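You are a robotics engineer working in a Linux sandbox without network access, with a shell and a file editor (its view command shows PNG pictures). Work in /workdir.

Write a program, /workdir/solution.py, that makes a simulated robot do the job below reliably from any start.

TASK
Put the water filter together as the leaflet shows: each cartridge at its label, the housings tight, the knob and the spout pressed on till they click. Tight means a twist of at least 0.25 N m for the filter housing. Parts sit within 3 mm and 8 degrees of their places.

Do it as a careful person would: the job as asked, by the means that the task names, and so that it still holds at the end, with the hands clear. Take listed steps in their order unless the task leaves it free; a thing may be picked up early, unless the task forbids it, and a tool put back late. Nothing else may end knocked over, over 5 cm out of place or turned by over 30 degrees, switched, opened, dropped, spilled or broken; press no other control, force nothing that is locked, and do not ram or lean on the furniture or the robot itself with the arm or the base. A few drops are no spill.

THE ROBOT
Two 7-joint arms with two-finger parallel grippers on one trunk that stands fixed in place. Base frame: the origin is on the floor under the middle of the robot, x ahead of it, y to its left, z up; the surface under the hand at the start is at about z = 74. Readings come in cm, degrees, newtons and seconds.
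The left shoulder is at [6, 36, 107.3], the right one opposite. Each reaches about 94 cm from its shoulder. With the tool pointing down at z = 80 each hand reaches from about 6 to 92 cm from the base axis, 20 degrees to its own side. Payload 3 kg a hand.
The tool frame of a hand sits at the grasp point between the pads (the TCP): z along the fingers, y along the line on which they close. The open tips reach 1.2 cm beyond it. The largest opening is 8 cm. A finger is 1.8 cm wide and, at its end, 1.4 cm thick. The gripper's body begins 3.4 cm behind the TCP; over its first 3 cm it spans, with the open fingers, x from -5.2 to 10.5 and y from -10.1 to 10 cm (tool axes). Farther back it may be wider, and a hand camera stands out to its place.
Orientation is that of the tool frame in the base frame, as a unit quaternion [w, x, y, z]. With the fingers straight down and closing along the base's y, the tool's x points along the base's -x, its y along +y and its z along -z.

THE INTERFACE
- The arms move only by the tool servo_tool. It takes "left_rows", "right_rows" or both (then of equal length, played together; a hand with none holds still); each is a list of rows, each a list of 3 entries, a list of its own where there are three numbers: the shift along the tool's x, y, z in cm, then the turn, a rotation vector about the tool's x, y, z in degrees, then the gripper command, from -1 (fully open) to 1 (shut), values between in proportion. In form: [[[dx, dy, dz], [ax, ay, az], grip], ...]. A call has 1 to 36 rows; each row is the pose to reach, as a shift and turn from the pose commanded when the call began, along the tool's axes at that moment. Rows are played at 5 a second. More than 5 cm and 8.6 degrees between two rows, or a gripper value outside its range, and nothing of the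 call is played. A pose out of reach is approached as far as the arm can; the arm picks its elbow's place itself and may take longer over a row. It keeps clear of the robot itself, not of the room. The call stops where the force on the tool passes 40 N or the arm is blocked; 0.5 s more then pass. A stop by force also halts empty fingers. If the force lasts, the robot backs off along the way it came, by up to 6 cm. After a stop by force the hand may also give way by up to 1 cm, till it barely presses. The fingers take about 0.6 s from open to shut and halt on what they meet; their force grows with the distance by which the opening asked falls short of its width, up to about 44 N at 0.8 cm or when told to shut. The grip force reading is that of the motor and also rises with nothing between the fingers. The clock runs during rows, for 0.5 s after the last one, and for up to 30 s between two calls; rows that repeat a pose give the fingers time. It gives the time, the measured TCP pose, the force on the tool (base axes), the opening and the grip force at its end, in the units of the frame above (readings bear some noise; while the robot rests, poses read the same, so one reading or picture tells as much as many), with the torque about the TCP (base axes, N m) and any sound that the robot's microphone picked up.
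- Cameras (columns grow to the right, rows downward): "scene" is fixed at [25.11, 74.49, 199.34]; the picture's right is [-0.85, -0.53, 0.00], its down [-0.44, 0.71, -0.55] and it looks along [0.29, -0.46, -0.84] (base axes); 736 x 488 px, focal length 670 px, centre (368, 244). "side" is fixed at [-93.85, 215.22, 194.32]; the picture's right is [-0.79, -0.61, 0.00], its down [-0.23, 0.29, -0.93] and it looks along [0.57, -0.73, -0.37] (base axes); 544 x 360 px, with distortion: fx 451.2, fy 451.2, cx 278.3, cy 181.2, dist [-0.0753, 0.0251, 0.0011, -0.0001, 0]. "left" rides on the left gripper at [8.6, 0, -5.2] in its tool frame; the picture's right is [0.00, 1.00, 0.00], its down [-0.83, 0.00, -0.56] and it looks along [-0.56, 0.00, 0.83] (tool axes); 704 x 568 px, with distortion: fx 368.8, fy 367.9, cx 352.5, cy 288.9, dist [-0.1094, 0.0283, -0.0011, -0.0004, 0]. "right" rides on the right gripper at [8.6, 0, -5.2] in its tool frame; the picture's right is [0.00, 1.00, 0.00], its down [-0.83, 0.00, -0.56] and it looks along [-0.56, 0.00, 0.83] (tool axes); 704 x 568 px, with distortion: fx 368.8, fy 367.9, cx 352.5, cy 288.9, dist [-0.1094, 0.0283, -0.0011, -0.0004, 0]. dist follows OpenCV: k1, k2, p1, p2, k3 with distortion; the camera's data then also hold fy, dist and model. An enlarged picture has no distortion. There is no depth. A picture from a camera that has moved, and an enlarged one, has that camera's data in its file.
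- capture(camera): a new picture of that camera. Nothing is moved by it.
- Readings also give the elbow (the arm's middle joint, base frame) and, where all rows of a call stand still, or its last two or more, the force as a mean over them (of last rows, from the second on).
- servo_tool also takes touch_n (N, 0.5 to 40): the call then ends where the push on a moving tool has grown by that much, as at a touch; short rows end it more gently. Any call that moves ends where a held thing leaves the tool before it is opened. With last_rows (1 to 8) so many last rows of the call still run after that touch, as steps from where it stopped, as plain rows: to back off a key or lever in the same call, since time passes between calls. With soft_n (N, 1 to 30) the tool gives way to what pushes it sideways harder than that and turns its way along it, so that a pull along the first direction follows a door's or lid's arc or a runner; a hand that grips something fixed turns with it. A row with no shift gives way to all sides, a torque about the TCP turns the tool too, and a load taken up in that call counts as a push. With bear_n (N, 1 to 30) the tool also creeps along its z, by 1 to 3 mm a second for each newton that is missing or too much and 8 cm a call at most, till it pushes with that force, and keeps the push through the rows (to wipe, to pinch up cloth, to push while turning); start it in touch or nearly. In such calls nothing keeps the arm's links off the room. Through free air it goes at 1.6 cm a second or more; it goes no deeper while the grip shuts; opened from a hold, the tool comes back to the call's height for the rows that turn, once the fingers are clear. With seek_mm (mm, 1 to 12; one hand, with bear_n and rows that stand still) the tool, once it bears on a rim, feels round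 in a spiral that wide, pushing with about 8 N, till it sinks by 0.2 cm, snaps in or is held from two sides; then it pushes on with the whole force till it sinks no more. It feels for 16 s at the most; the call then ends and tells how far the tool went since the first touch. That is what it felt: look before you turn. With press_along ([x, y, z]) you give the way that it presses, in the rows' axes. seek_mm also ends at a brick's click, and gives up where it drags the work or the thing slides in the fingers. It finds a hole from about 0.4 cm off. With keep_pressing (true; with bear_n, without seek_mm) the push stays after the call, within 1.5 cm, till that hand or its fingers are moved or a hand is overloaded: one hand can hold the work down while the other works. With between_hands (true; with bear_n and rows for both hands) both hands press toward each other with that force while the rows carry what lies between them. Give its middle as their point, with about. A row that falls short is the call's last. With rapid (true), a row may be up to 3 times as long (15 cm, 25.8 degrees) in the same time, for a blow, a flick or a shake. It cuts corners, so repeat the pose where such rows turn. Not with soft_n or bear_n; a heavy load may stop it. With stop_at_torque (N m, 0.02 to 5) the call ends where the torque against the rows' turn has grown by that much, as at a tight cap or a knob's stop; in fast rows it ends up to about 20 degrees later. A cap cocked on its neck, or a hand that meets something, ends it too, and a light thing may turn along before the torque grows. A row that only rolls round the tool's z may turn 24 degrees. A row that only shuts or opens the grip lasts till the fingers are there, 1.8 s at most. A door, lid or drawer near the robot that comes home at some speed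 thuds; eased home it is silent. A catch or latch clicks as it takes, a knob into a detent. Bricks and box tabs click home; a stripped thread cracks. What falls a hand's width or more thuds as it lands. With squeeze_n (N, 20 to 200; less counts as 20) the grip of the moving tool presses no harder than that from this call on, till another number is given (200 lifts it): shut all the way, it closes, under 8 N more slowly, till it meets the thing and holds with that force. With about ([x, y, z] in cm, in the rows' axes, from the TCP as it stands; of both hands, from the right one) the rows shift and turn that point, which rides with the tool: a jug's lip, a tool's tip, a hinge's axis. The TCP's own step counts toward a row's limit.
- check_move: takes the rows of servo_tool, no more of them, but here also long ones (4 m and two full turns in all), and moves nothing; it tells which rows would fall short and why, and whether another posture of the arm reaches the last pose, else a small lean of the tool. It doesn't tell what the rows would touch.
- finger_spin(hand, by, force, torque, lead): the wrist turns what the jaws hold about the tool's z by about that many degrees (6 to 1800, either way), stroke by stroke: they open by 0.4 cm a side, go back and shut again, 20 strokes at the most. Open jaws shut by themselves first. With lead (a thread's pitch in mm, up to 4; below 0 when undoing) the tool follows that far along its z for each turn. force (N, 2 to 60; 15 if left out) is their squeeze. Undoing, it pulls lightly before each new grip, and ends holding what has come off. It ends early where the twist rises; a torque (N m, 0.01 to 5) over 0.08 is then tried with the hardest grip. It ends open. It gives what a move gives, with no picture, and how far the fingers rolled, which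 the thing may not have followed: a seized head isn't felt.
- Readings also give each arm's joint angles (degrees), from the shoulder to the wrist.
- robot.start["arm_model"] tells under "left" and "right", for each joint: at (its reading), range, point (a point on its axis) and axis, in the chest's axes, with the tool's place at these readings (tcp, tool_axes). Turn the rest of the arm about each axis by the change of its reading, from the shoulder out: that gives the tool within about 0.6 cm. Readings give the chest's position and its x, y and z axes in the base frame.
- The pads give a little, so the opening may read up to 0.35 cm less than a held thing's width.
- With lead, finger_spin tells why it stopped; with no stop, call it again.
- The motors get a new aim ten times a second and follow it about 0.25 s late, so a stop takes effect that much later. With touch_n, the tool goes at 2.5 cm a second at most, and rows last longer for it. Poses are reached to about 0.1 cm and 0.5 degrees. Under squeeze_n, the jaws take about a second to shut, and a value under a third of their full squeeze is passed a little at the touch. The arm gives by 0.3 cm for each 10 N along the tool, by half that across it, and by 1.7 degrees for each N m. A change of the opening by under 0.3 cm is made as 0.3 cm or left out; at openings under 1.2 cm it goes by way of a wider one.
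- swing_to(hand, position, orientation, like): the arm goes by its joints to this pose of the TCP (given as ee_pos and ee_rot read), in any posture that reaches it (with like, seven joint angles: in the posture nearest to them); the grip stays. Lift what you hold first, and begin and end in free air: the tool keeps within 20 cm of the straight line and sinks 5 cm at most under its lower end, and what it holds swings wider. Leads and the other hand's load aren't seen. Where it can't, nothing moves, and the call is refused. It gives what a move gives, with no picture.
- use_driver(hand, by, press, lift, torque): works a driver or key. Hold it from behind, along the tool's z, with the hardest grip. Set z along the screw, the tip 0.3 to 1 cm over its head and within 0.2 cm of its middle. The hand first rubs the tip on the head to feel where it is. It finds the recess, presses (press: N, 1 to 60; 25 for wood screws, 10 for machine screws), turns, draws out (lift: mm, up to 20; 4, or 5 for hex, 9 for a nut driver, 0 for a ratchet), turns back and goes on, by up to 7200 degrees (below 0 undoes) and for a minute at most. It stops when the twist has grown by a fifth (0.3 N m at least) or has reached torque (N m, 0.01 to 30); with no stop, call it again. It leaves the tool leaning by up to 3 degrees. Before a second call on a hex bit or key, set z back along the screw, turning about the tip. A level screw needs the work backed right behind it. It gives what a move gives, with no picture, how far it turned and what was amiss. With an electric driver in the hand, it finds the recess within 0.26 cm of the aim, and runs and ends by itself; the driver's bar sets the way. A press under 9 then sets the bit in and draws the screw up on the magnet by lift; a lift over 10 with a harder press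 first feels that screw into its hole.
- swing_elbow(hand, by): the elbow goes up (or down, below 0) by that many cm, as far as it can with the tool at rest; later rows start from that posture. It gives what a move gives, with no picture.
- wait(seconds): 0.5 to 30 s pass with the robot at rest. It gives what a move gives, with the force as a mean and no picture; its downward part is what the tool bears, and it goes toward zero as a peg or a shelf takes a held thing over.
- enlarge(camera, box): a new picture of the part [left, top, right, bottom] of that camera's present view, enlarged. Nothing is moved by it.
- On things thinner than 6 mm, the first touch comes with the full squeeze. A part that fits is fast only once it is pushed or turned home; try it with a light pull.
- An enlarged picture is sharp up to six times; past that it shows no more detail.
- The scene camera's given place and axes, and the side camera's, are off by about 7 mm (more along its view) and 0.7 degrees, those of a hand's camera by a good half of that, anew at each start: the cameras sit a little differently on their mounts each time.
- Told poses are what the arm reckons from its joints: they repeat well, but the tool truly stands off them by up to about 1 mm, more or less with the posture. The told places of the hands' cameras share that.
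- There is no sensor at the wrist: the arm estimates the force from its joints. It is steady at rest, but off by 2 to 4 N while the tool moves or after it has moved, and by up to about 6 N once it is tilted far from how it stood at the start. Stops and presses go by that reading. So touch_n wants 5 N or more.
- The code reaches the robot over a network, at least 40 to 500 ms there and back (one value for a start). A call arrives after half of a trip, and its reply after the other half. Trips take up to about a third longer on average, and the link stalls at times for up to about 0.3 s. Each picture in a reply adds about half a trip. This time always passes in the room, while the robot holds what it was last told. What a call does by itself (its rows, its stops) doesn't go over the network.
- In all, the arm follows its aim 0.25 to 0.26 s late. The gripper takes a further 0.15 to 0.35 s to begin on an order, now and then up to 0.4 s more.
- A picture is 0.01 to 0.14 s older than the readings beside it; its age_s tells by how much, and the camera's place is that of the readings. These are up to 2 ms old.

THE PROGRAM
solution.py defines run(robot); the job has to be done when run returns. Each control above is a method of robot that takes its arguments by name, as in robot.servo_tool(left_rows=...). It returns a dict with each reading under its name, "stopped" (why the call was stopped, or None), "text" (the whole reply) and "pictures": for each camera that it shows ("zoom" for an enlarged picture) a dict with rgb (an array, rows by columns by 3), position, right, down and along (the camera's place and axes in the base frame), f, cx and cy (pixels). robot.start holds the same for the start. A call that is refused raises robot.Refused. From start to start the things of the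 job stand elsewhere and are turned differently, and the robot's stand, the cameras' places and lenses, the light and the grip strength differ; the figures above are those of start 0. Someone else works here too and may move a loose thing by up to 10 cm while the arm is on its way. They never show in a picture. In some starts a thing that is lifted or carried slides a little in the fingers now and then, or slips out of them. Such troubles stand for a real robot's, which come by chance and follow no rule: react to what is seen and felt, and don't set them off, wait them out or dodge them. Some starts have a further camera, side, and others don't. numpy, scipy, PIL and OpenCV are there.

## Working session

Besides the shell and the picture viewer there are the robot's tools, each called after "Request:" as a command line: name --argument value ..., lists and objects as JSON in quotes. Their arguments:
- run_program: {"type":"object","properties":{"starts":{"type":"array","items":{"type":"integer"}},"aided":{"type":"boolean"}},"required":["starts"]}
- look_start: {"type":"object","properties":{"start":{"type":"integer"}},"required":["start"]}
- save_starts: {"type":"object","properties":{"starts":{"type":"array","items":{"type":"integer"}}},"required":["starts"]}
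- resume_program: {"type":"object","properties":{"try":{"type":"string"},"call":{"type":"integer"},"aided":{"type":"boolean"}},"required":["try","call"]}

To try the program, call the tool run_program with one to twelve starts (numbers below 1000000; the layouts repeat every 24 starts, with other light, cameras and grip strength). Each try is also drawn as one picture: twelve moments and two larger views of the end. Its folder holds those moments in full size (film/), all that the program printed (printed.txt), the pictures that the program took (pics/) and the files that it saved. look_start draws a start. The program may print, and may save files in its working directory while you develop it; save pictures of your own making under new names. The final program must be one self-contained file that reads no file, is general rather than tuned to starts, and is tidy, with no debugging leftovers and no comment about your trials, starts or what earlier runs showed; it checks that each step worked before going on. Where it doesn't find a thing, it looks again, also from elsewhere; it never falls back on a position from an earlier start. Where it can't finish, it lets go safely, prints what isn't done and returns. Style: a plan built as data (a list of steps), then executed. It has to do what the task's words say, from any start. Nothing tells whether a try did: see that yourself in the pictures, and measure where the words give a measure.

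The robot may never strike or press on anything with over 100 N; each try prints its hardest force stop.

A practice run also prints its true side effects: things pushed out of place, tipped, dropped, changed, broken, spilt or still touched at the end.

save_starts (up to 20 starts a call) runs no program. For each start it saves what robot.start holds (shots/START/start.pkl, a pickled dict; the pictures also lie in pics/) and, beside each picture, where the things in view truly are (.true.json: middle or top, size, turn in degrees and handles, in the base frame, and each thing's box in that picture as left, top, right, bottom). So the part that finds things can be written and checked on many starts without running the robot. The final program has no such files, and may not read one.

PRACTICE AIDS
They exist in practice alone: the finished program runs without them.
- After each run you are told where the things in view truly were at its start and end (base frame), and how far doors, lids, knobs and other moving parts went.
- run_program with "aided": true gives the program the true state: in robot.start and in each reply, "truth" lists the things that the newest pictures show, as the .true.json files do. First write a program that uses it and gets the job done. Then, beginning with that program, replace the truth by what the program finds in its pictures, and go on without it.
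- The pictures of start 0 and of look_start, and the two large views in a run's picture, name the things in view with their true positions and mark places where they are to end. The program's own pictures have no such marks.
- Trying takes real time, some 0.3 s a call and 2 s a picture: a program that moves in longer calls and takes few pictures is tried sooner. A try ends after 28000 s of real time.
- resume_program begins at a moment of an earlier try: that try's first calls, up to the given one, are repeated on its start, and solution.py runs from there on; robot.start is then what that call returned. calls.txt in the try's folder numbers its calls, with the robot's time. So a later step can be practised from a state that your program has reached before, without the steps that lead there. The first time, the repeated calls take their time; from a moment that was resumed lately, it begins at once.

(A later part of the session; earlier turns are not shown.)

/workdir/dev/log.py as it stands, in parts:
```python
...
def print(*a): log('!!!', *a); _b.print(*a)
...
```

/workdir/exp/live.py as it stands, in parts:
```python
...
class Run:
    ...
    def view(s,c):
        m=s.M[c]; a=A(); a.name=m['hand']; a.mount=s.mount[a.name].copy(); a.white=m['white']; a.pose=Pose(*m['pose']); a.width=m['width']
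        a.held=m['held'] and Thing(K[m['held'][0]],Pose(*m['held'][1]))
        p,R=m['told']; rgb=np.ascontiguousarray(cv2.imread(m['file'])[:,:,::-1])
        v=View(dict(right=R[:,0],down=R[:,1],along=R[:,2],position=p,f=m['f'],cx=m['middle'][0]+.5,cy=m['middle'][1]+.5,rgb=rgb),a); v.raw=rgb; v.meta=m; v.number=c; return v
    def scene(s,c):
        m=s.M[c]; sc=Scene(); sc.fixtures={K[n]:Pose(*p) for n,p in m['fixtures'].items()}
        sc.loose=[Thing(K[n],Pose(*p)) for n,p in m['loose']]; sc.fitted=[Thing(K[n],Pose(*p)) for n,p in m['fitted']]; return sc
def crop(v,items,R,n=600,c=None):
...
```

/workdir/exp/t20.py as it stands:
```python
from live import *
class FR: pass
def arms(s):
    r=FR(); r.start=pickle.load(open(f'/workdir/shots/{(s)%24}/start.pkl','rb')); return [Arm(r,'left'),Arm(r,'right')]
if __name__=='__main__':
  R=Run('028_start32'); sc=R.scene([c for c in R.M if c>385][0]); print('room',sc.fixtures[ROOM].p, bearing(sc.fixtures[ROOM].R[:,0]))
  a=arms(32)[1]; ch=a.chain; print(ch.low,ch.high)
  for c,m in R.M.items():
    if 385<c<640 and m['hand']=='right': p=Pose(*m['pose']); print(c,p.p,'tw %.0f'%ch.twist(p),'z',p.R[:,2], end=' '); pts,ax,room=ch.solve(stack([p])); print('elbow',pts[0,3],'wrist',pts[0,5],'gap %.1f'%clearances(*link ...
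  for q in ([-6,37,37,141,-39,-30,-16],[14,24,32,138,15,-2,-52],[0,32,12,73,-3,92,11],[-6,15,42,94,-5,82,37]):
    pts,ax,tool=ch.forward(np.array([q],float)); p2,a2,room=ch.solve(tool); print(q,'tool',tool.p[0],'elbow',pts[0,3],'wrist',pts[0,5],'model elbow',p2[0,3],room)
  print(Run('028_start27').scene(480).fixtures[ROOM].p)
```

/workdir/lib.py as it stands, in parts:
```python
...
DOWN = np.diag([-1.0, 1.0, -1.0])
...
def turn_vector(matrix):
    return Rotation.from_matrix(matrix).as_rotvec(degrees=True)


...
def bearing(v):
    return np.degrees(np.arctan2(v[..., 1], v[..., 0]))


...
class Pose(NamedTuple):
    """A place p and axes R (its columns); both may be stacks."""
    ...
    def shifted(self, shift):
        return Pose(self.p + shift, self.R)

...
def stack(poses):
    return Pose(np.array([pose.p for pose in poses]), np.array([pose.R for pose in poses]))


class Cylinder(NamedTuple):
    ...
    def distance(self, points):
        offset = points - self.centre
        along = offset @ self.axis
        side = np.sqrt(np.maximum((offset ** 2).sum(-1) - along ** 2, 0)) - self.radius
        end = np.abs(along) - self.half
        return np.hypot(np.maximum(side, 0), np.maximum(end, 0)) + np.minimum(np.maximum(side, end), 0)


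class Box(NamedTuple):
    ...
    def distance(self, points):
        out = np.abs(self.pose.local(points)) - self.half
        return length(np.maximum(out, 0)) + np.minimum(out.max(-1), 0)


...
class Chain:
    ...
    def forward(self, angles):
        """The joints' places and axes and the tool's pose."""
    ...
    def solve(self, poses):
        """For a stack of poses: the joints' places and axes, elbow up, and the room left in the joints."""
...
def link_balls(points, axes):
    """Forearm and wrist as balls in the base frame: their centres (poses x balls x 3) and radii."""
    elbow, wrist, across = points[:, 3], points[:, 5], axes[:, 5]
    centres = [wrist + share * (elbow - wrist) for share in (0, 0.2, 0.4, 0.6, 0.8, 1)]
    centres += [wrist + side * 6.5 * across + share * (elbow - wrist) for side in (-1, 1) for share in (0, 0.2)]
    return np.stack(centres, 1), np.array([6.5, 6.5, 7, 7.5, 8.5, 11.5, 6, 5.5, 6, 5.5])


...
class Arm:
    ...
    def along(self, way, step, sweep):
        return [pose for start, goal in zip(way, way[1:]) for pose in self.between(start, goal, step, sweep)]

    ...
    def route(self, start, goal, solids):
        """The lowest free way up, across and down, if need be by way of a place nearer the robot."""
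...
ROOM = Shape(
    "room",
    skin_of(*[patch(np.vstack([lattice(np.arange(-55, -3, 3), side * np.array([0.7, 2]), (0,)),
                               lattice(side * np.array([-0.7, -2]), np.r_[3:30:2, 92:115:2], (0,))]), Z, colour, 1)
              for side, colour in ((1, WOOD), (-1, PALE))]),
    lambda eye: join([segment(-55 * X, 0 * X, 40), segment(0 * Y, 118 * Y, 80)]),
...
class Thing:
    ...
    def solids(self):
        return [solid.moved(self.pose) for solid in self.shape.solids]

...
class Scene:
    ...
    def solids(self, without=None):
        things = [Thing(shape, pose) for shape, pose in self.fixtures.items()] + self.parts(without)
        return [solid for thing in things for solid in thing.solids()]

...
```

View /workdir/v/a.png

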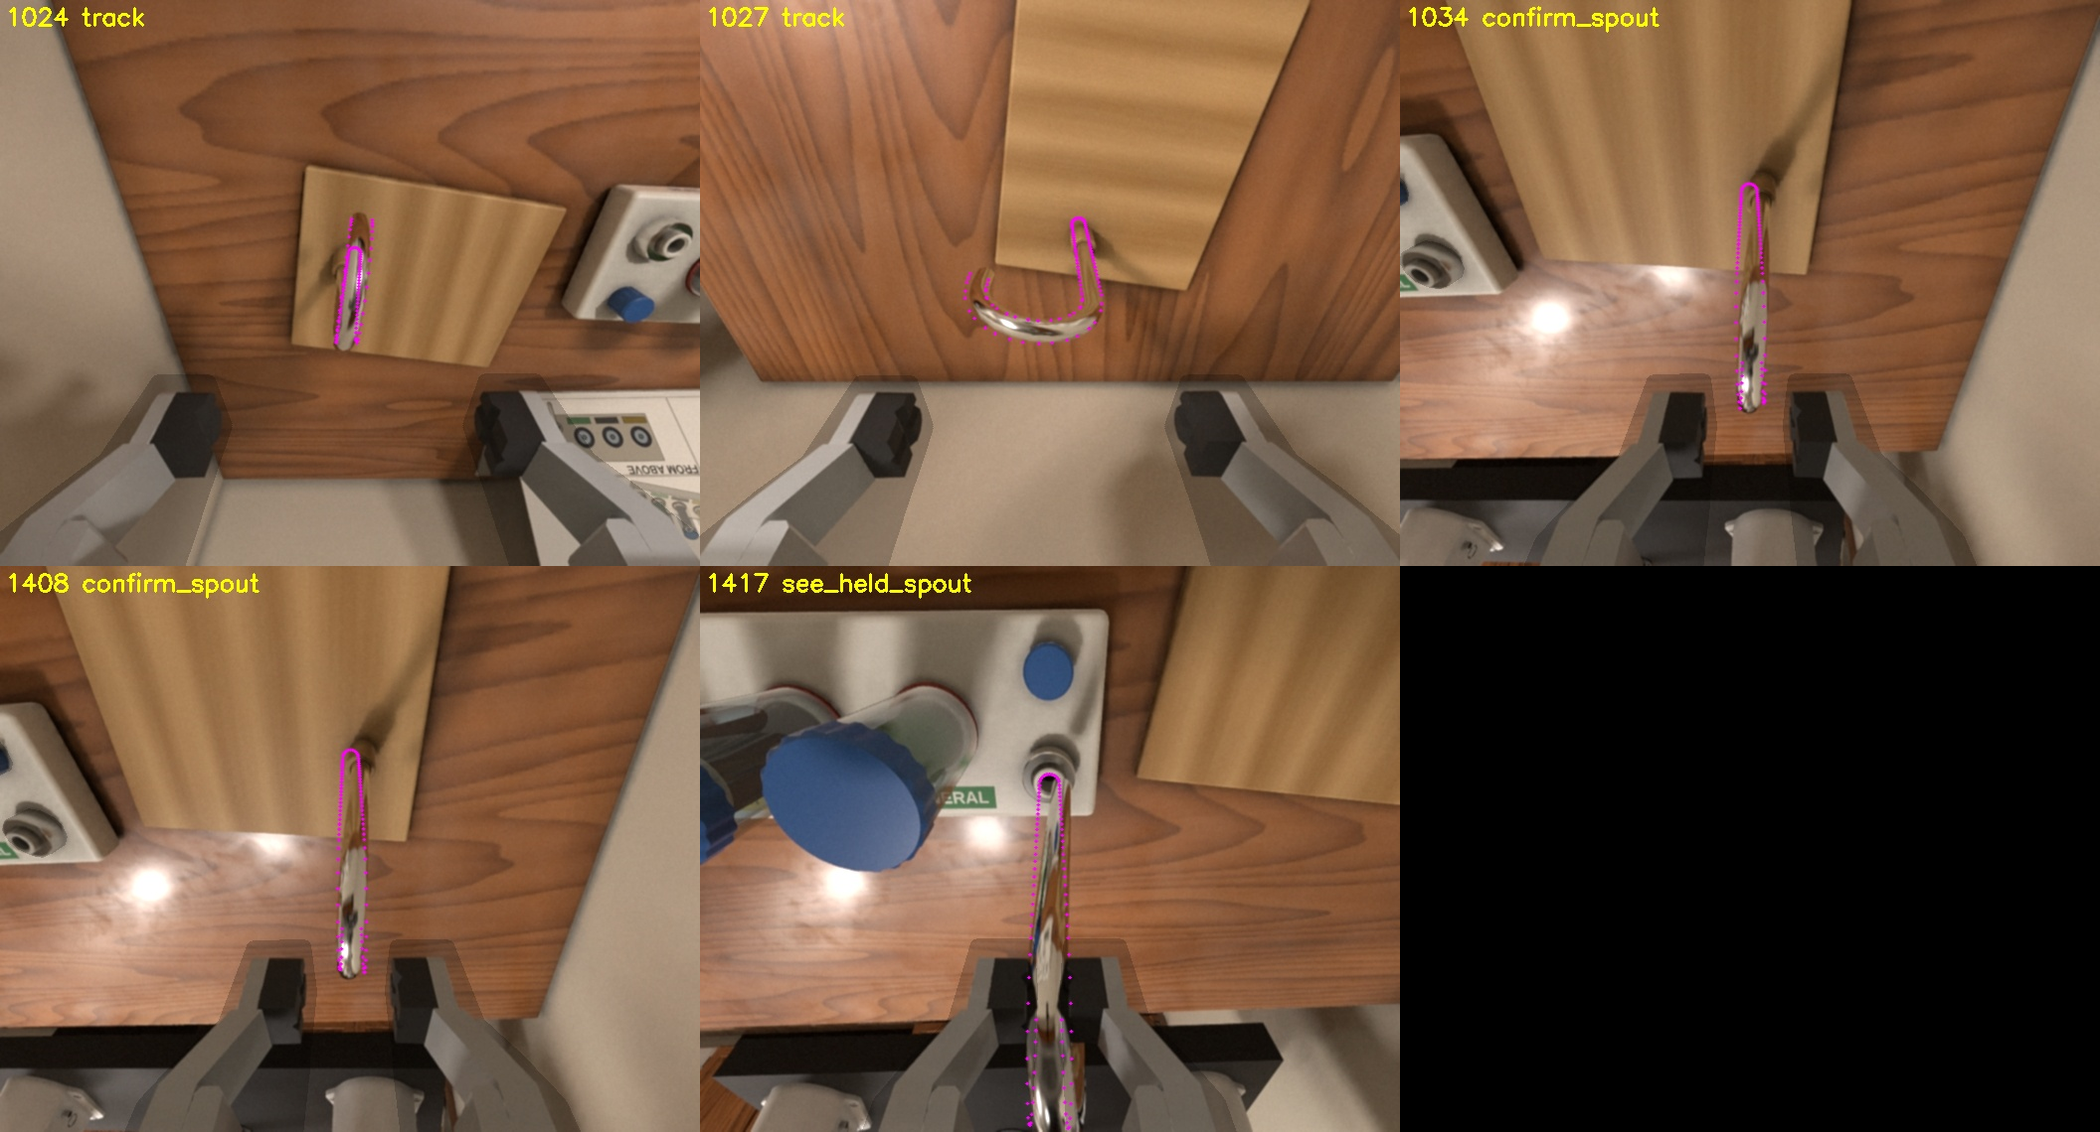

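```bash
cd /workdir/exp
cat > t22.py <<'EOF'
from t20 import *
def dls(ch,q,pose):
    q=q[None].copy(); P=stack([pose])
    for _ in range(4):
        points, axes, tool = ch.forward(q)
        error = np.hstack([(P.p - tool.p) / 30, np.radians(turn_vector(P.R @ tool.R.transpose(0, 2, 1)))])
        cols = np.concatenate([np.cross(axes, tool.p[:, None] - points) / 30, axes], 2)
        n = cols.transpose(0, 2, 1) @ cols + 1e-4 * np.eye(6)
        q+= np.degrees((cols @ np.linalg.solve(n, error[..., None]))[..., 0])
    return q[0]
def report(ch,q,sc,tag):
    pts,ax,tool=ch.forward(q[None]); c,r=link_balls(pts,ax); wall=Thing(ROOM,sc.fixtures[ROOM]).solids()[2]
    print(tag,q.round(),'tool',tool.p[0].round(1),'elbow',pts[0,3].round(1),'wrist',pts[0,5].round(1),'across',ax[0,5],'gaps',(wall.distance(c[0])-r).round(1))
if __name__=='__main__':
  R=Run('028_start32'); a=arms(32)[1]; ch=a.chain
  for q,views,end in (([0,32,12,73,-3,92,11],(441,444,447,450),(80.65,-42.46,86.53)),([3,31,8,73,-1,92,11],(602,605,608,611),None)):
    sc=R.scene(views[-1]); q=np.array(q,float); way=[Pose(*R.M[c]['pose']) for c in views]; last=Pose(*R.M[617]['pose'])
    way.append(Pose(np.array(end) if end else last.p,last.R))
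    for s,g in zip(way,way[1:]):
        for p in a.along([s]+a.route(s,g,sc.solids()),2,4): q=dls(ch,q,p)
        report(ch,q,sc,'sim')
  report(ch,np.array([-20.,48,16,89,13,35,-91]),sc,'ok  ')
  print(sc.fixtures[ROOM].p, bearing(sc.fixtures[ROOM].R[:,0]))
  R=Run('028_start27'); a=arms(27)[1]; ch=a.chain; sc=R.scene(480); q=np.array([-6.,37,37,141,-39,-30,-16]); s=Pose(*R.M[480]['pose'])
  g=Pose(np.array([36.0,-38,108]),DOWN); 
  for p in a.along([s.shifted(3*Z)]+a.route(s.shifted(3*Z),g,sc.solids()),2,4):
      q=np.clip(dls(ch,q,p),ch.low,ch.high); report(ch,q,sc,'27')
      if p.p[1]<-12: break
EOF
python3 t22.py
```

```text
sim [  4.  -3.  18. 113.  10.  94.  21.] tool [ 46.2 -15.2 111.5] elbow [ 12.  -33.  139.3] wrist [ 48.  -18.3 133.7] across [-0.32  0.94  0.15] gaps [32.3 29.3 25.9 22.5 18.5 12.6 26.7 24.2 38.8 36.4]
sim [-8. 47.  6. 73. -5. 64. -1.] tool [ 79.1 -40.7  89.1] elbow [ 34.6 -39.1 122.7] wrist [ 71.9 -40.5 110.4] across [ 0.02  1.   -0.  ] gaps [10.  10.3 10.1  9.8  9.1  6.4  4.   4.8 17.  17.8]
sim [-17.  51.  19.  69. -22.  62. -85.] tool [ 81.5 -43.1  89.2] elbow [ 35.  -42.1 121. ] wrist [ 72.7 -42.4 109.9] across [-0.09  0.99 -0.07] gaps [ 8.   8.1  7.7  7.3  6.3  3.4  2.1  2.7 15.  15.6]
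sim [-31.  49.  29.  87.  -4.  38. -81.] tool [ 80.6 -42.5  86.5] elbow [ 32.6 -47.3 122.5] wrist [ 67.3 -46.6 104.2] across [0.13 0.94 0.32] gaps [ 3.9  3.8  3.2  2.5  1.4 -1.8 -1.7 -1.3 10.5 10.9]
sim [  8.  -3.  14. 113.  11.  94.  21.] tool [ 46.1 -15.1 111.4] elbow [ 11.9 -33.1 139.3] wrist [ 47.8 -18.3 133.6] across [-0.32  0.94  0.16] gaps [32.2 29.2 25.8 22.4 18.4 12.5 26.6 24.2 38.8 36.3]
sim [-6. 47.  3. 73. -3. 64. -2.] tool [ 79.2 -40.7  89.2] elbow [ 34.7 -38.4 122.8] wrist [ 71.9 -40.3 110.5] across [ 0.04  1.   -0.01] gaps [10.2 10.6 10.5 10.4  9.7  7.1  4.2  5.1 17.2 18.1]
sim [  4.  50. -10.  71.  13.  61.  81.] tool [ 81.4 -38.5  89.2] elbow [ 35.3 -35.4 121.6] wrist [ 72.7 -38.6 109.9] across [0.16 0.99 0.07] gaps [11.9 12.6 12.7 12.9 12.5 10.2  6.   7.2 18.8 20. ]
sim [-31.  51.  29.  89.  -5.  34. -81.] tool [ 79.9 -42.1  83.6] elbow [ 33.  -47.5 121.6] wrist [ 66.6 -46.2 101.2] across [0.14 0.94 0.32] gaps [ 4.3  4.1  3.3  2.6  1.3 -1.9 -1.3 -1.  10.9 11.2]
ok   [-20.  48.  16.  89.  13.  35. -91.] tool [ 79.5 -41.5  82.9] elbow [ 33.8 -43.7 122.5] wrist [ 66.8 -44.5 101.2] across [0.31 0.88 0.35] gaps [ 6.   6.2  5.8  5.5  4.7  1.8  0.8  1.4 12.2 12.9]
[103.13 -56.14  74.  ] 0.07507976741267869
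27 [-11.  33.  42. 142. -43. -26. -11.] tool [45.1  4.  90.2] elbow [ 29.2 -35.  130.3] wrist [ 37.8 -16.2  96.9] across [-0.92  0.38  0.14] gaps [39.3 35.5 31.3 27.  22.2 15.5 37.3 34.1 42.2 39. ]
27 [-17.  31.  46. 144. -46. -23.  -6.] tool [44.7  2.3 90.9] elbow [ 28.1 -36.7 131.4] wrist [ 37.8 -17.8  98.3] across [-0.93  0.36  0.11] gaps [37.7 33.9 29.7 25.4 20.6 13.8 35.9 32.6 40.6 37.3]
27 [-25.  30.  51. 146. -49. -20.  -1.] tool [44.3  0.6 91.6] elbow [ 27.  -38.6 132.2] wrist [ 37.8 -19.3  99.7] across [-0.94  0.34  0.08] gaps [36.2 32.3 28.  23.6 18.8 11.9 34.5 31.1 38.9 35.5]
27 [-34.  29.  58. 148. -53. -15.   4.] tool [44.  -1.1 92.4] elbow [ 25.9 -40.9 132.7] wrist [ 37.8 -20.8 101.2] across [-0.95  0.32  0.05] gaps [34.7 30.7 26.2 21.6 16.6  9.6 33.1 29.6 37.3 33.8]
27 [-44.  30.  67. 150. -56. -10.   8.] tool [43.6 -2.7 93.1] elbow [ 24.8 -43.7 132.9] wrist [ 37.6 -22.2 102.6] across [-0.95  0.31  0.04] gaps [33.3 29.  24.2 19.4 14.1  6.8 31.8 28.  35.8 32. ]
27 [-54.  33.  75. 152. -57.  -4.  10.] tool [43.2 -4.4 93.8] elbow [ 23.6 -46.6 132.7] wrist [ 37.2 -23.5 104. ] across [-0.94  0.33  0.05] gaps [32.  27.4 22.3 17.2 11.5  3.9 30.4 26.3 34.6 30.5]
27 [-63.  35.  82. 154. -56.   2.  11.] tool [42.9 -6.1 94.5] elbow [ 22.1 -49.2 132.5] wrist [ 36.6 -24.7 105.4] across [-0.93  0.36  0.08] gaps [30.8 25.9 20.5 15.1  9.2  1.3 29.  24.6 33.6 29.2]
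27 [-70.  38.  89. 156. -55.   8.  11.] tool [42.5 -7.8 95.2] elbow [ 20.4 -51.5 132.2] wrist [ 36.  -25.9 106.8] across [-0.92  0.39  0.1 ] gaps [29.6 24.5 18.9 13.2  7.1 -1.  27.6 23.  32.7 28. ]
27 [-77.  40.  94. 157. -53.  13.  12.] tool [42.2 -9.5 95.9] elbow [ 18.6 -53.5 131.8] wrist [ 35.4 -27.  108.3] across [-0.9   0.43  0.12] gaps [28.5 23.2 17.4 11.6  5.3 -3.  26.2 21.4 31.8 27. ]
27 [-83.  43.  99. 158. -51.  18.  12.] tool [ 41.8 -11.1  96.6] elbow [ 16.7 -55.2 131.4] wrist [ 34.9 -28.1 109.7] across [-0.88  0.46  0.13] gaps [27.4 22.  16.1 10.1  3.7 -4.7 24.9 20.  30.9 26. ]
27 [-88.  45. 103. 160. -50.  23.  13.] tool [ 41.4 -12.8  97.3] elbow [ 14.7 -56.7 131. ] wrist [ 34.4 -29.2 111. ] across [-0.86  0.49  0.14] gaps [26.3 20.8 14.8  8.8  2.3 -6.2 23.7 18.6 30.  25. ]
```

```bash
cd /workdir; grep -n -i 'knob' runs/028_start29/log.txt | cut -c1-230 | head -24; echo; awk '$2>="c835" && $2<="c848" && length($2)==4' runs/028_start32/log.txt | cut -c1-230; echo;  awk '$2>="c732" && $2<="c750" && length($2)==4' runs/028_start28/log.txt | cut -c1-230; ls runs/028_start29 | grep d063; ls runs/028_start32 | grep d084; ls runs/028_start28/pics | tail -3
```

```text
21:  102 c73        knob [ 63.54 -28.38  75.35] tilt 90 TRUE d [ 0.06 -0.12  0.05] tilt 90 yaw 2.0
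114:  452 c269       knob [ 63.44 -28.24  75.67] tilt 105 TRUE d [ 0.16 -0.26 -0.27] tilt 90 yaw 2.0
277: 1348 c631  ===== knob clicked on its stem real 4346 cpu 160
278: 1348 c631    move set_down right knob [ 63.44 -28.24  75.67] cost 14.0 pick[tw -81 lean 25] put[tw 90 lean 9] [45.    1.06 76.29] 3.7s
279: 1361 c638    track knob [ 63.58 -28.48  75.35] tilt 90 TRUE d [ 0.02 -0.02  0.05] tilt 90 yaw 2.0 0.8s
280: 1361 c638  !!! knob clicked on its stem: no part for it can be taken
285: 1421 c683       knob [ 63.4  -28.22  75.67] tilt 105 TRUE d [ 0.2  -0.28 -0.27] tilt 90 yaw 2.0
288: 1421 c683    move set_down right knob [ 63.4  -28.22  75.67] cost 14.5 pick[tw -79 lean 25] put[tw 90 lean 9] [45.    1.06 76.29] 3.3s
289: 1440 c689    track knob [ 63.55 -28.44  75.35] tilt 90 TRUE d [ 0.05 -0.06  0.05] tilt 90 yaw 2.0 0.3s
290: 1440 c689  !!! knob clicked on its stem: no part for it can be taken
296: 1500 c734       knob [ 63.44 -28.24  75.64] tilt 106 TRUE d [ 0.16 -0.26 -0.24] tilt 90 yaw 2.0
299: 1500 c734    move set_down right knob [ 63.44 -28.24  75.64] cost 14.0 pick[tw -81 lean 25] put[tw 90 lean 9] [45.    1.06 76.29] 2.5s
300: 1520 c741    track knob [ 63.56 -28.46  75.35] tilt 90 TRUE d [ 0.04 -0.04  0.05] tilt 90 yaw 2.0 0.3s
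301: 1520 c741  !!! knob clicked on its stem: no part for it can be taken
306: 1578 c785       knob [ 63.54 -28.38  75.35] tilt 90 TRUE d [ 0.06 -0.12  0.05] tilt 90 yaw 2.0
309: 1578 c785  !!! knob clicked on its stem: no part for it can be taken
314: 1640 c828       knob [ 63.5  -28.39  75.35] tilt 90 TRUE d [ 0.1  -0.11  0.05] tilt 90 yaw 2.0
317: 1640 c828  !!! knob clicked on its stem: no part for it can be taken
322: 1703 c871       knob [ 63.56 -28.38  75.35] tilt 90 TRUE d [ 0.04 -0.12  0.05] tilt 90 yaw 2.0
325: 1703 c871  !!! knob clicked on its stem: no part for it can be taken
330: 1762 c914       knob [ 63.44 -28.23  75.64] tilt 106 TRUE d [ 0.16 -0.27 -0.24] tilt 90 yaw 2.0
333: 1762 c914    move set_down right knob [ 63.44 -28.23  75.64] cost 14.6 pick[tw -80 lean 25] put[tw 90 lean 9] [45.    1.06 76.29] 1.8s
334: 1777 c920    track knob [ 63.56 -28.44  75.35] tilt 90 TRUE d [ 0.04 -0.06  0.05] tilt 90 yaw 2.0 0.3s
335: 1777 c920  !!! knob clicked on its stem: no part for it can be taken

 1515 c836    fit see_held collar [836] share 0.61 moved [-0.08 -0.    0.04] [-0.   2.2  0. ] at [60.5  -7.28 81.95] TRUE d [0.   0.08 0.05] tilt 0 yaw 7.0 
 1515 c836    fit track_base base [836] share 0.89 moved [ 0.04  0.09 -0.  ] [-0.   -0.    0.25] at [64.86  4.86 77.5 ] TRUE d [-0.06 -0.16 -0.4 ] tilt 0 yaw -97.0 yaw -97.2
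 1520 c838       servo l {'touch_n': 6} [60.39 -7.45 79.12] F [-1.5, -0.2, 2.7] w 3.48 gf 35.2 stopped in row 12 (left hand): the force on the tool changed by as much as was asked; the 
 1533 c848    fit track_base base [845, 848] share 0.59 moved [ 0.09 -0.18 -0.  ] [-0.    0.   -0.45] at [64.95  4.68 77.5 ] TRUE d [-0.15  0.02 -0.4 ] tilt 0 yaw -97.0 yaw -97.7
 1533 c848    fit check_seat collar [845, 848] share 0.21 moved [ 0.18  0.03 -0.1 ] [-0. -0. -0.] at [60.46 -7.84 78.13] TRUE d [-0.06  0.44  0.07] tilt 0 yaw 8.0 
 1533 c848  !!! collar over the socket: the collar does not sit at its place

 1391 c732    fit track_base base [729, 732] share 0.95 moved [ 0.08 -0.04 -0.  ] [ 0.    0.   -0.14] at [66.46 -1.14 77.5 ] TRUE d [-0.06 -0.06 -0.4 ] tilt 0 yaw -87.0 yaw -87.4
 1391 c732    fit check_seat collar [729, 732] share 0.55 moved [ 0.05  0.05 -0.08] [ 0.  0. -0.] at [ 64.29 -13.7   78.12] TRUE d [ 0.01 -0.    0.08] tilt 0 yaw 34.0 
 1391 c732  ===== spout clicked into the socket real 4529 cpu 146
 1391 c732    move fit t right spout [ 65.89 -39.89  83.29] cost 5.7 pick[tw 183 lean 1] put[tw 182 lean 0] [ 63.79 -13.77  91.28] 0.1s
 1399 c738    fit judged_spout spout [735, 738] share 0.52 moved [-0.01 -0.27  0.  ] [-1.3   0.28 -1.59] at [ 65.88 -40.15  83.3 ] TRUE d [ 0.21  0.18 -0.07] tilt 1 yaw -88.0 yaw -88.1
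 1399 c738    track spout [ 65.88 -40.15  83.3 ] tilt 3 TRUE d [-3.38  0.05 -0.1 ] tilt 1 yaw -88.0 0.2s
 1399 c738    move fit t right spout [ 65.88 -40.15  83.3 ] cost 5.6 pick[tw 181 lean 2] put[tw 182 lean 0] [ 63.79 -13.77  91.28] 0.1s
 1404 c741    fit confirm spout [741] share 0.49 moved [ 0.03 -0.02 -0.  ] [ 0.   -0.    2.54] at [ 65.91 -40.17  83.3 ] TRUE d [ 0.18  0.35 -0.07] tilt 1 yaw -88.0 yaw -85.5
 1408 c742       servo r {'touch_n': 9} [ 65.5  -39.93  90.41] F [-1.9, 1.6, -2.2] w 2.58 gf 0.1 
 1409 c743       servo r {'touch_n': 7} [ 65.38 -39.95  88.89] F [-2.6, 1.7, -1.2] w 2.58 gf 0.1 
 1411 c744       servo r {'squeeze_n': 40} [ 65.37 -39.95  88.9 ] F [-2.5, 2.0, -1.1] w 1.14 gf 34.8 
 1412 c745       wait r {'seconds': 0.5} [ 65.37 -39.95  88.9 ] F [-2.5, 2.1, -1.0] w 1.14 gf 35.4 
 1416 c748       servo r {} [ 65.16 -37.2   96.35] F [-1.0, 1.7, -3.2] w 0.0 gf 27.3 stopped in row 4 (right hand): the held thing left the tool; the commanded pose is now the
 1416 c748    travel failed: the right hand was stopped on its way: stopped in row 4 (right hand): the held thing left the tool; the commanded pose is now the measured one
 1416 c748  !!! spout clicked into the socket: the right hand was stopped on its way: stopped in row 4 (right hand): the held thing left the tool; the commanded pose is now the measured one
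d0631_check_seat_housing.jpg
d0631_track_base_base.jpg
d0634_track.jpg
d0638_track.jpg
d0845_check_seat_collar.jpg
d0845_track_base_base.jpg
d0848_check_seat_collar.jpg
d0848_track_base_base.jpg
995_zoom.png
998_zoom.json
998_zoom.png
```

```bash
cd /workdir/exp; cat > t23.py <<'EOF'
from live import *
ims=[]
R=Run('028_start29'); cs=[c for c in R.M if 631<c<=638]
for c in cs:
    v=R.view(c); k=[t for t in R.M[c]['truth']['flow knob']][0]; print(k); ims.append(crop(v,[],5,c=np.array(k['centre'])))
R=Run('028_start32'); cs=[c for c in R.M if 842<c<=848]
for c in cs:
    v=R.view(c); k=[t for t in R.M[c]['truth']['spout collar']][0]; sc=R.scene(c); ims.append(crop(v,[],4,c=np.array(k['centre'])))
R=Run('028_start28'); cs=[c for c in R.M if 748<c<=794 and R.M[c]['hand']=='right'][1:5]
for c in cs:
    v=R.view(c); k=[t for t in R.M[c]['truth']['swivel spout']][0]; print(k); ims.append(crop(v,[],15,c=np.array(k['centre'])))
cv2.imwrite('../v/a.png',np.vstack([np.hstack(ims[:4]),np.hstack(ims[4:8])])[::1,::1,::-1])
EOF
python3 t23.py
```

```text
{'name': 'flow knob', 'centre': [63.6, -28.5, 75.4], 'size': [2.8, 2.8, 2.2], 'yaw': 2.0, 'tilt': 90, 'foot_top_z': [73.7, 77.0]}
{'name': 'flow knob', 'centre': [63.6, -28.5, 75.4], 'size': [2.8, 2.8, 2.2], 'yaw': 2.0, 'tilt': 90, 'foot_top_z': [73.7, 77.0]}
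{'name': 'swivel spout', 'centre': [61.6, -35.2, 75.8], 'size': [1.2, 8.4, 16.2], 'yaw': -112.0, 'tilt': 90, 'foot_top_z': [75.2, 76.4]}
{'name': 'swivel spout', 'centre': [61.6, -35.2, 75.8], 'size': [1.2, 8.4, 16.2], 'yaw': -112.0, 'tilt': 90, 'foot_top_z': [75.2, 76.4]}
{'name': 'swivel spout', 'centre': [61.6, -35.2, 75.8], 'size': [1.2, 8.4, 16.2], 'yaw': -112.0, 'tilt': 90, 'foot_top_z': [75.2, 76.4]}
{'name': 'swivel spout', 'centre': [61.6, -35.2, 75.8], 'size': [1.2, 8.4, 16.2], 'yaw': -112.0, 'tilt': 90, 'foot_top_z': [75.2, 76.4]}
```

View /workdir/v/a.png

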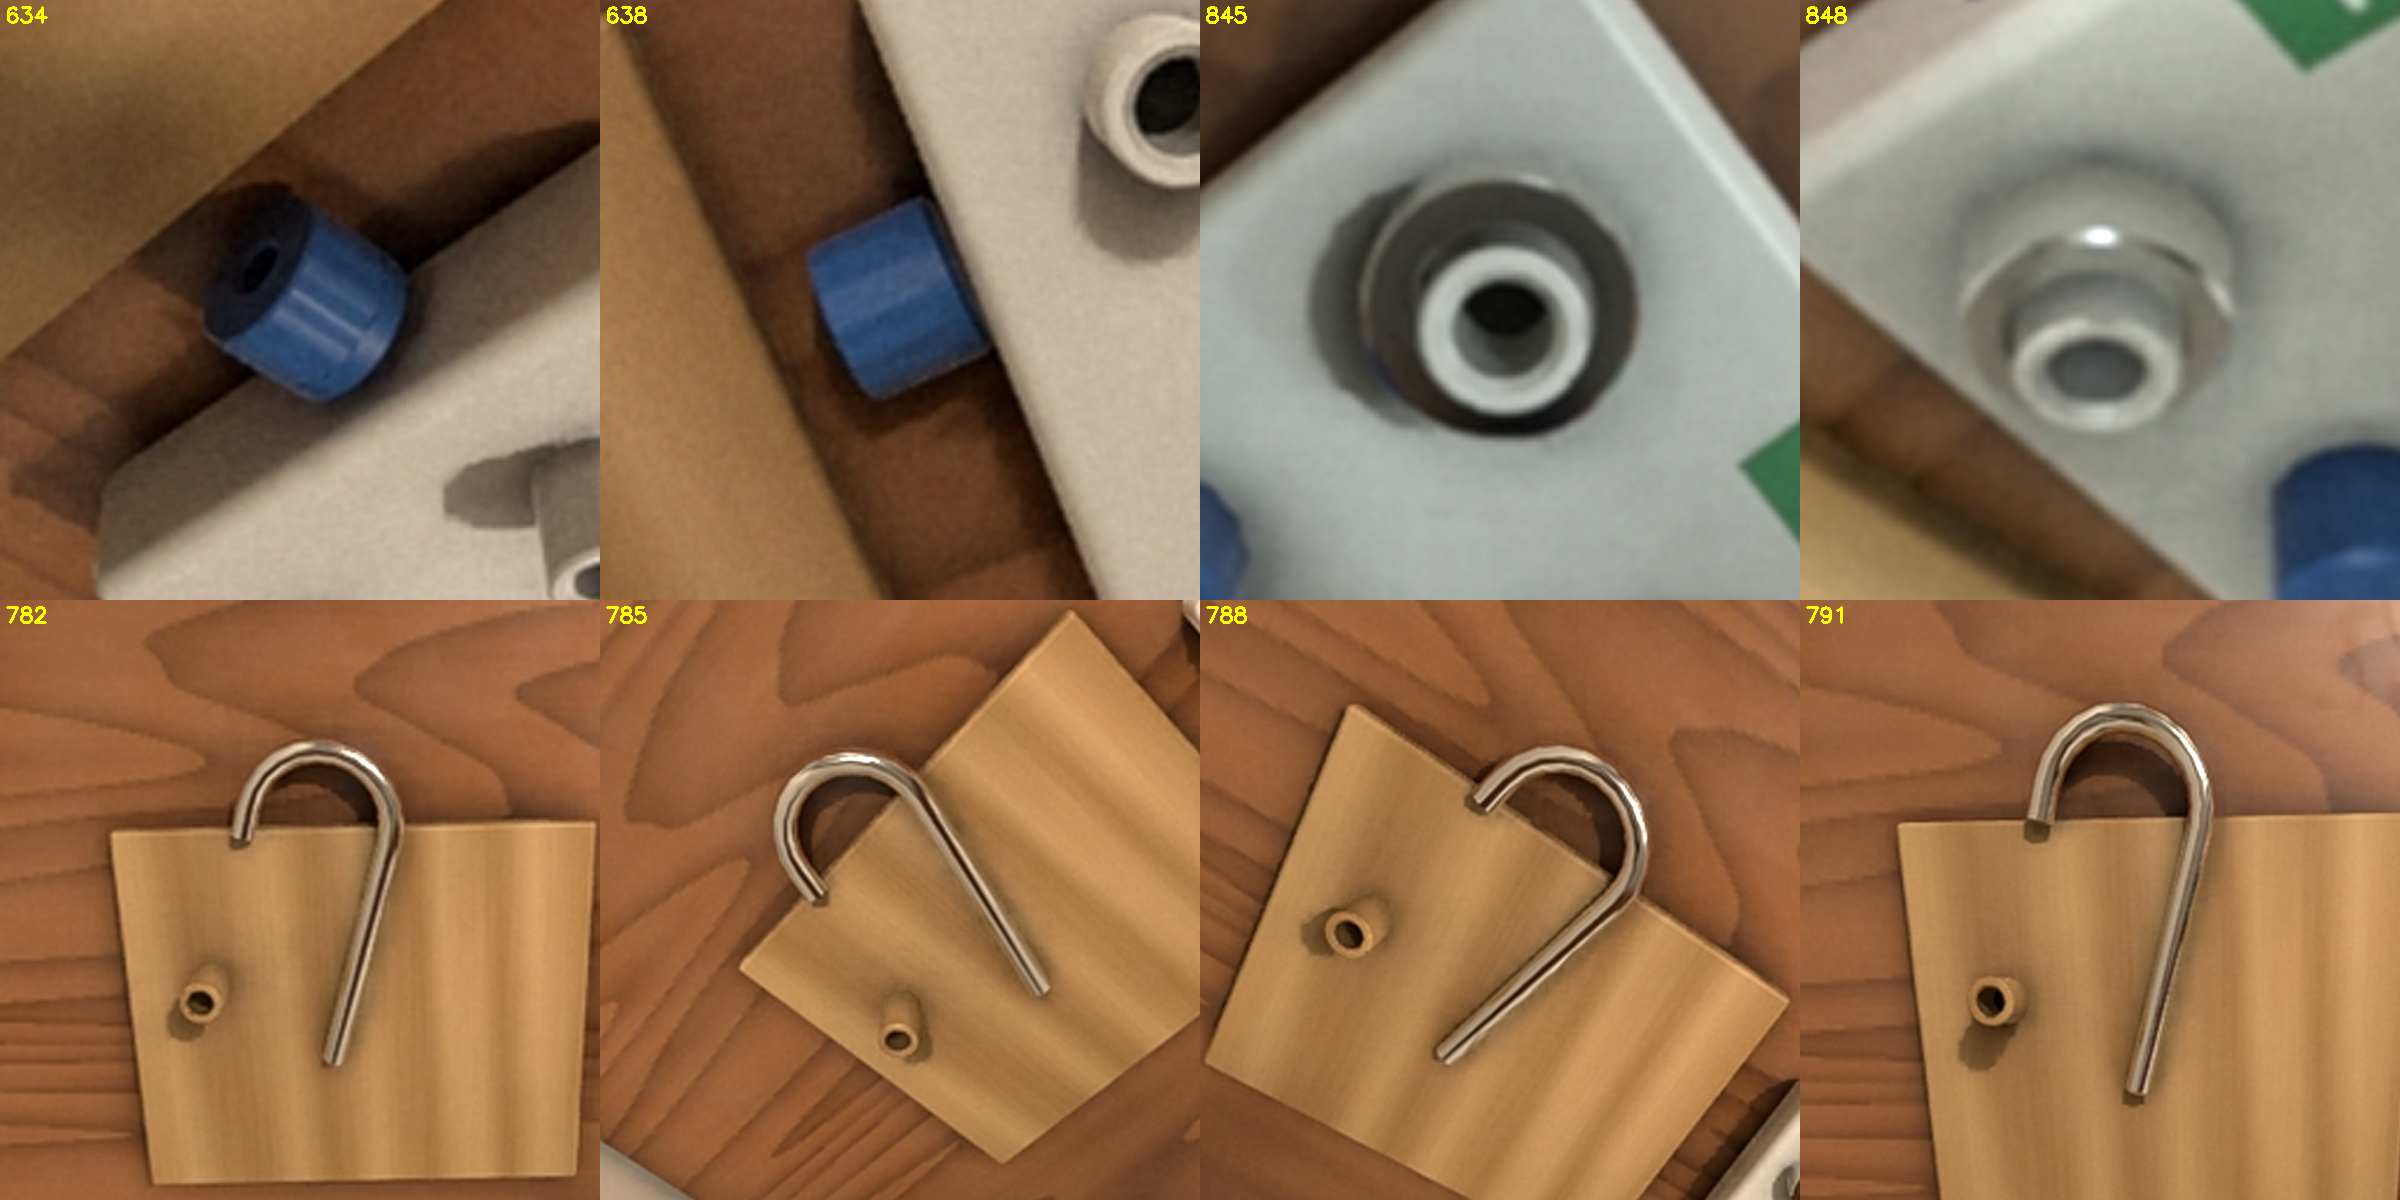

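```bash
cd /workdir; f(){ grep -B$3 -m1 "$2" runs/028_start$1/log.txt | cut -c1-215; echo; }; f 26 'seal is not where' 5; f 28 'seal is not where' 5; f 29 'seal is not where' 5; f 33 'seal is not where' 5; f 31 'stopped on its way with' 6; f 30 'housing is not where' 4; f 35 'housing is not where' 4; f 33 'not seen in' 4; f 25 'not seen in' 4; f 25 'does not go on' 16; f 25 'base is not where' 6
```

```text
  242 c154       swing_elbow right [ 34.  37.  18.  98. -10.  49.  56.] 
  247 c158       swing_elbow right [ 27.  39.  24.  97. -23.  53. -28.] 
  247 c159    track seal [50.25 15.53 74.2 ] tilt 0 TRUE d [0.05 0.07 0.  ] tilt 0 yaw -90.0 0.2s
  247 c159    move fit 2 right seal [50.25 15.53 74.2 ] cost 5.5 pick[tw 0 lean 0] put[tw 9 lean 0] [66.9  -5.06 81.71] 0.4s
  252 c162    fit confirm seal [162] share 0.01 moved [0.04 0.   0.  ] [-0.  0. -0.] at [50.29 15.54 74.2 ] TRUE d [-6.49  3.86  0.  ] tilt 0 yaw -91.0 
  252 c162  !!! seal round neck 2: the seal is not where it was

  144 c92        servo l {'squeeze_n': 200} [62.39 21.49 76.54] F [0.2, 0.1, 2.4] w 5.73 gf 1.4 
  146 c93        wait l {'seconds': 0.5} [62.39 21.48 76.54] F [0.2, 0.1, 2.4] w 5.73 gf 1.6 
  151 c96     move fit 3 right seal [52.37 21.5  74.2 ] cost 5.5 pick[tw 0 lean 0] put[tw 4 lean 0] [67.23 -8.71 81.71] 0.5s
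  161 c101       swing_elbow right [40. 48. 15. 79. -9. 58. 56.] 
  168 c106       swing_elbow right [ 35.  48.  21.  79. -22.  60. -28.] 
  168 c107  !!! seal round neck 3: the seal is not where it was

  369 c209    move fit 1 right seal [51.59 22.67 74.2 ] cost 5.5 pick[tw 0 lean 0] put[tw 1 lean 0] [64.42 -1.65 81.71] 0.4s
  385 c218       swing_elbow right [ 35.  50.  23.  77. -23.  61. -27.] 
  385 c219    track seal [51.62 22.63 74.2 ] tilt 0 TRUE d [-0.02 -0.03 -0.  ] tilt 0 yaw -84.0 0.2s
  385 c219    move fit 1 right seal [51.62 22.63 74.2 ] cost 5.5 pick[tw 0 lean 0] put[tw 1 lean 0] [64.42 -1.65 81.71] 0.4s
  390 c222    fit confirm seal [222] share 0.00 moved [ 0. -0.  0.] [0. 0. 0.] at [51.62 22.62 74.2 ] TRUE d [-1.22  7.28 -0.  ] tilt 0 yaw -84.0 
  390 c222  !!! seal round neck 1: the seal is not where it was

  336 c199       servo l {'touch_n': 7} [66.88 33.89 76.48] F [-0.7, 1.2, 1.3] w 6.7 gf 0.1 
  340 c203       servo l {'squeeze_n': 200} [66.88 33.88 76.56] F [-0.3, 0.7, 0.4] w 5.78 gf 3.0 
  342 c204       wait l {'seconds': 0.5} [66.88 33.88 76.57] F [-0.1, 0.6, 0.7] w 5.78 gf 3.1 
  343 c205       servo l {} [66.83 33.94 78.45] F [-1.3, 0.2, 0.4] w 5.71 gf 0.4 stopped in row 3 (left hand): the held thing left the tool; the commanded pose is now the 
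  348 c208    move fit 1 left seal [54.62 29.46 74.2 ] cost 5.8 pick[tw 22 lean 0] put[tw 1 lean 0] [72.    3.47 81.71] 0.4s
  357 c215  !!! seal round neck 1: the seal is not where it was

  253 c147    fit confirm seal [147] share 0.81 moved [ 0.01  0.01 -0.  ] [-0.  0.  0.] at [61.8  29.48 76.3 ] TRUE d [-0.1   0.02  0.  ] tilt 0 yaw -90.0 
  256 c148       servo l {'touch_n': 9} [61.83 29.52 78.06] F [-0.2, -0.9, 1.4] w 6.7 gf 0.1 
  258 c149       servo l {'touch_n': 7} [61.85 29.41 76.59] F [-0.8, 0.3, -0.6] w 6.7 gf 0.0 
  263 c153       servo l {'squeeze_n': 200} [61.85 29.47 76.59] F [0.1, 0.3, -1.0] w 5.77 gf 2.0 
  264 c154       wait l {'seconds': 0.5} [61.85 29.47 76.59] F [0.1, 0.3, -1.0] w 5.77 gf 2.1 
  267 c155       servo l {} [51.76 29.5  75.34] F [0.6, 0.0, -1.1] w 5.74 gf 1.1 stopped in row 10 (left hand): the force on the tool passed its limit at 40 N (the reading
  267 c155  !!! seal round neck 2: the hand was stopped on its way with the seal

  634 c386       swing_elbow right [ 34.  32. -21.  99.   0.  50.  84.] 
  634 c387    track housing [ 73.39 -25.01  80.82] tilt 0 TRUE d [ 0.01  0.01 -0.02] tilt 0 yaw -88.0 2.9s
  634 c387    move fit 1 right housing [ 73.39 -25.01  80.82] cost 2.0 pick[tw -22 lean 0] put[tw -3 lean 0] [68.8  11.97 88.9 ] 0.2s
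  640 c390    fit confirm housing [390] share 0.06 moved [0.11 0.03 0.  ] [-0.  0.  0.] at [ 73.5  -24.97  80.82] TRUE d [-6.   -0.83 -0.02] tilt 0 yaw -90.0 
  640 c390  !!! housing tight on neck 1: the housing is not where it was

  661 c423       swing_elbow left [  8.  14.  31. 126. -15.  45. -40.] 
  661 c424    track housing [48.15  0.02 79.62] tilt 0 TRUE d [-0.05  0.08 -0.02] tilt 0 yaw -105.0 1.2s
  661 c424    move fit 1 left housing [48.15  0.02 79.62] cost 0.0 pick[tw 0 lean 0] put[tw 5 lean 0] [68.19 11.12 88.9 ] 0.2s
  667 c427    fit confirm housing [427] share 0.18 moved [ 0.13 -0.05  0.  ] [ 0. -0.  0.] at [48.28 -0.03 79.62] TRUE d [-4.38 -4.37 -0.02] tilt 0 yaw -105.0 
  667 c427  !!! housing tight on neck 1: the housing is not where it was

  910 c509       wait r {'seconds': 0.5} [ 80.74 -48.25  78.74] F [0.6, 2.3, -1.0] w 5.47 gf 41.8 
  920 c514       swing_elbow right [-14.  26.  23. 108.  35.  75.  21.] 
  925 c516       swing_elbow right [  3.  43.  21. 106.  49.  77.  36.] 
  925 c517    fit see_held housing [517] share 0.12 moved [ 0.29 -0.01  0.01] [-0.   -0.07 -0.  ] at [48.02  0.11 82.87] TRUE d [-0.72  0.69 -0.17] tilt 2 yaw -28.0 
  925 c517  !!! housing tight on neck 2: the housing is not seen in the fingers

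 1458 c834       servo l {'squeeze_n': 40} [47.04  4.71 76.85] F [-2.9, -1.7, -0.1] w 5.69 gf 24.3 
 1460 c835       wait l {'seconds': 0.5} [47.04  4.71 76.85] F [-2.9, -1.7, -0.2] w 5.69 gf 23.9 
 1467 c839       swing_elbow left [ 10.  20.  27. 133. 105.  23. -91.] 
 1470 c841    fit see_held housing [841] share 0.16 moved [-0.18 -0.   -0.09] [ 0.    0.35 -0.  ] at [47.94  0.02 82.82] TRUE d [ 0.76 -2.72 -0.02] tilt 9 yaw 159.0 
 1470 c841  !!! housing tight on neck 3: the housing is not seen in the fingers

  668 c455    move fit 3 left mineral cartridge [80.99 32.78 79.95] cost 0.7 pick[tw 0 lean 10] put[tw -11 lean 9] [74.48 -6.   85.25] 0.5s
  677 c461    track mineral cartridge [80.84 32.81 79.95] tilt 0 TRUE d [-0.04 -0.01 -0.05] tilt 0 yaw 2.0 0.5s
  677 c461    move fit 3 left mineral cartridge [80.84 32.81 79.95] cost 0.7 pick[tw 0 lean 10] put[tw -11 lean 9] [74.48 -6.   85.25] 0.4s
  683 c464    fit confirm mineral cartridge [464] share 0.92 moved [-0.05  0.02 -0.  ] [ 0. -0.  0.] at [80.79 32.83 79.95] TRUE d [ 0.01 -0.03 -0.05] tilt 0 yaw 2.0 
  686 c465       servo l {'touch_n': 9} [80.82 32.8  84.38] F [-0.2, 2.0, 0.5] w 5.15 gf 0.0 
  687 c466       servo l {'touch_n': 7} [80.86 32.78 83.06] F [-0.4, 1.7, -0.6] w 5.15 gf 0.1 
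  692 c470       servo l {'squeeze_n': 40} [80.74 32.8  82.97] F [-0.8, 0.6, 0.4] w 3.77 gf 24.1 
  693 c471       wait l {'seconds': 0.5} [80.74 32.8  82.97] F [-0.8, 0.6, 0.3] w 3.77 gf 24.4 
  702 c476    fit see_held mineral cartridge [476] share 0.51 moved [-0.03 -0.01  0.15] [-0.    3.48  0.  ] at [74.62 -5.88 86.47] TRUE d [-0.02 -0.02 -1.17] tilt 0 yaw -5.0 
  702 c476    fit track_base base [476] share 0.91 moved [0.03 0.05 0.  ] [0.   0.   0.13] at [74.21 -0.96 77.5 ] TRUE d [-0.01 -0.04 -0.4 ] tilt 0 yaw -86.0 yaw -86.3
  707 c479       servo l {'touch_n': 6} [74.32 -5.87 86.57] F [-1.1, 1.3, 0.5] w 3.74 gf 23.2 stopped in row 11 (left hand): the force on the tool changed by as much as was asked; the 
  724 c480       servo l {'bear_n': 8, 'seek_mm': 4, 'press_along': [0.23, 0.0, 0.97]} [74.04 -5.96 86.49] F [6.8, 1.1, 7.2] w 3.72 gf 22.3  the left tool went since the first touch: [-0.3, -0.07, -0.1]
  725 c481       servo l {'touch_n': 6} [74.04 -5.96 86.5 ] F [-1.1, 1.8, 0.3] w 3.72 gf 22.9 stopped in row 3 (left hand): the force on the tool changed by as much as was asked; the c
  742 c482       servo l {'bear_n': 8, 'seek_mm': 4, 'press_along': [0.24, 0.0, 0.97]} [74.34 -6.21 86.39] F [2.0, 5.9, 8.1] w 3.72 gf 22.7  the left tool went since the first touch: [0.27, -0.22, -0.08]
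  744 c483       servo l {'touch_n': 6} [74.38 -6.18 86.39] F [-0.2, 1.8, 0.5] w 3.72 gf 22.4 stopped in row 3 (left hand): the force on the tool changed by as much as was asked; the c
  761 c484       servo l {'bear_n': 8, 'seek_mm': 4, 'press_along': [0.25, -0.0, 0.97]} [74.42 -5.84 86.26] F [-5.1, -3.3, 8.2] w 3.72 gf 22.9  the left tool went since the first touch: [0.05, 0.33, -0.13]
  761 c484  !!! cartridge at label 3: the mineral cartridge does not go on

  968 c613    fit see_held housing [613] share 0.66 moved [ 0.04  0.05 -0.07] [-0.   -0.01  0.  ] at [73.53 10.89 94.16] TRUE d [-0.03  0.01 -0.06] tilt 0 yaw -98.0 
  968 c613    fit track_base base [613] share 0.94 moved [-0.12  0.02  0.  ] [-0.    0.   -0.04] at [74.13 -0.96 77.5 ] TRUE d [ 0.07 -0.04 -0.4 ] tilt 0 yaw -86.0 yaw -86.3
  975 c615       servo l {'touch_n': 6} [73.42 10.98 88.95] F [0.1, 1.0, 0.8] w 5.67 gf 24.1 stopped in row 26 (left hand): the force on the tool changed by as much as was asked; the 
 1016 c616       finge l {'hand': 'left', 'by': 720, 'force': 25, 'torque': 0.4, 'lead': 3} [73.37 10.96 88.4 ] F [0.0, 0.6, -0.8] w 7.18 gf 0.1  fingers rolled: 720.0
 1041 c617       finge l {'hand': 'left', 'by': 720, 'force': 25, 'torque': 0.4, 'lead': 3} [73.33 10.99 88.2 ] F [1.0, 0.6, -0.6] w 7.15 gf 0.0 the twist at the wrist rose to the torque asked for fingers rolled: 19
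 1054 c627    fit track_base base [624, 627] share 0.35 moved [0.13 0.42 0.  ] [0.   0.   0.54] at [74.25 -0.54 77.5 ] TRUE d [-1.05 -0.36 -0.4 ] tilt 0 yaw -90.0 yaw -85.8
 1054 c627  !!! housing tight on neck 1: the base is not where it was
```

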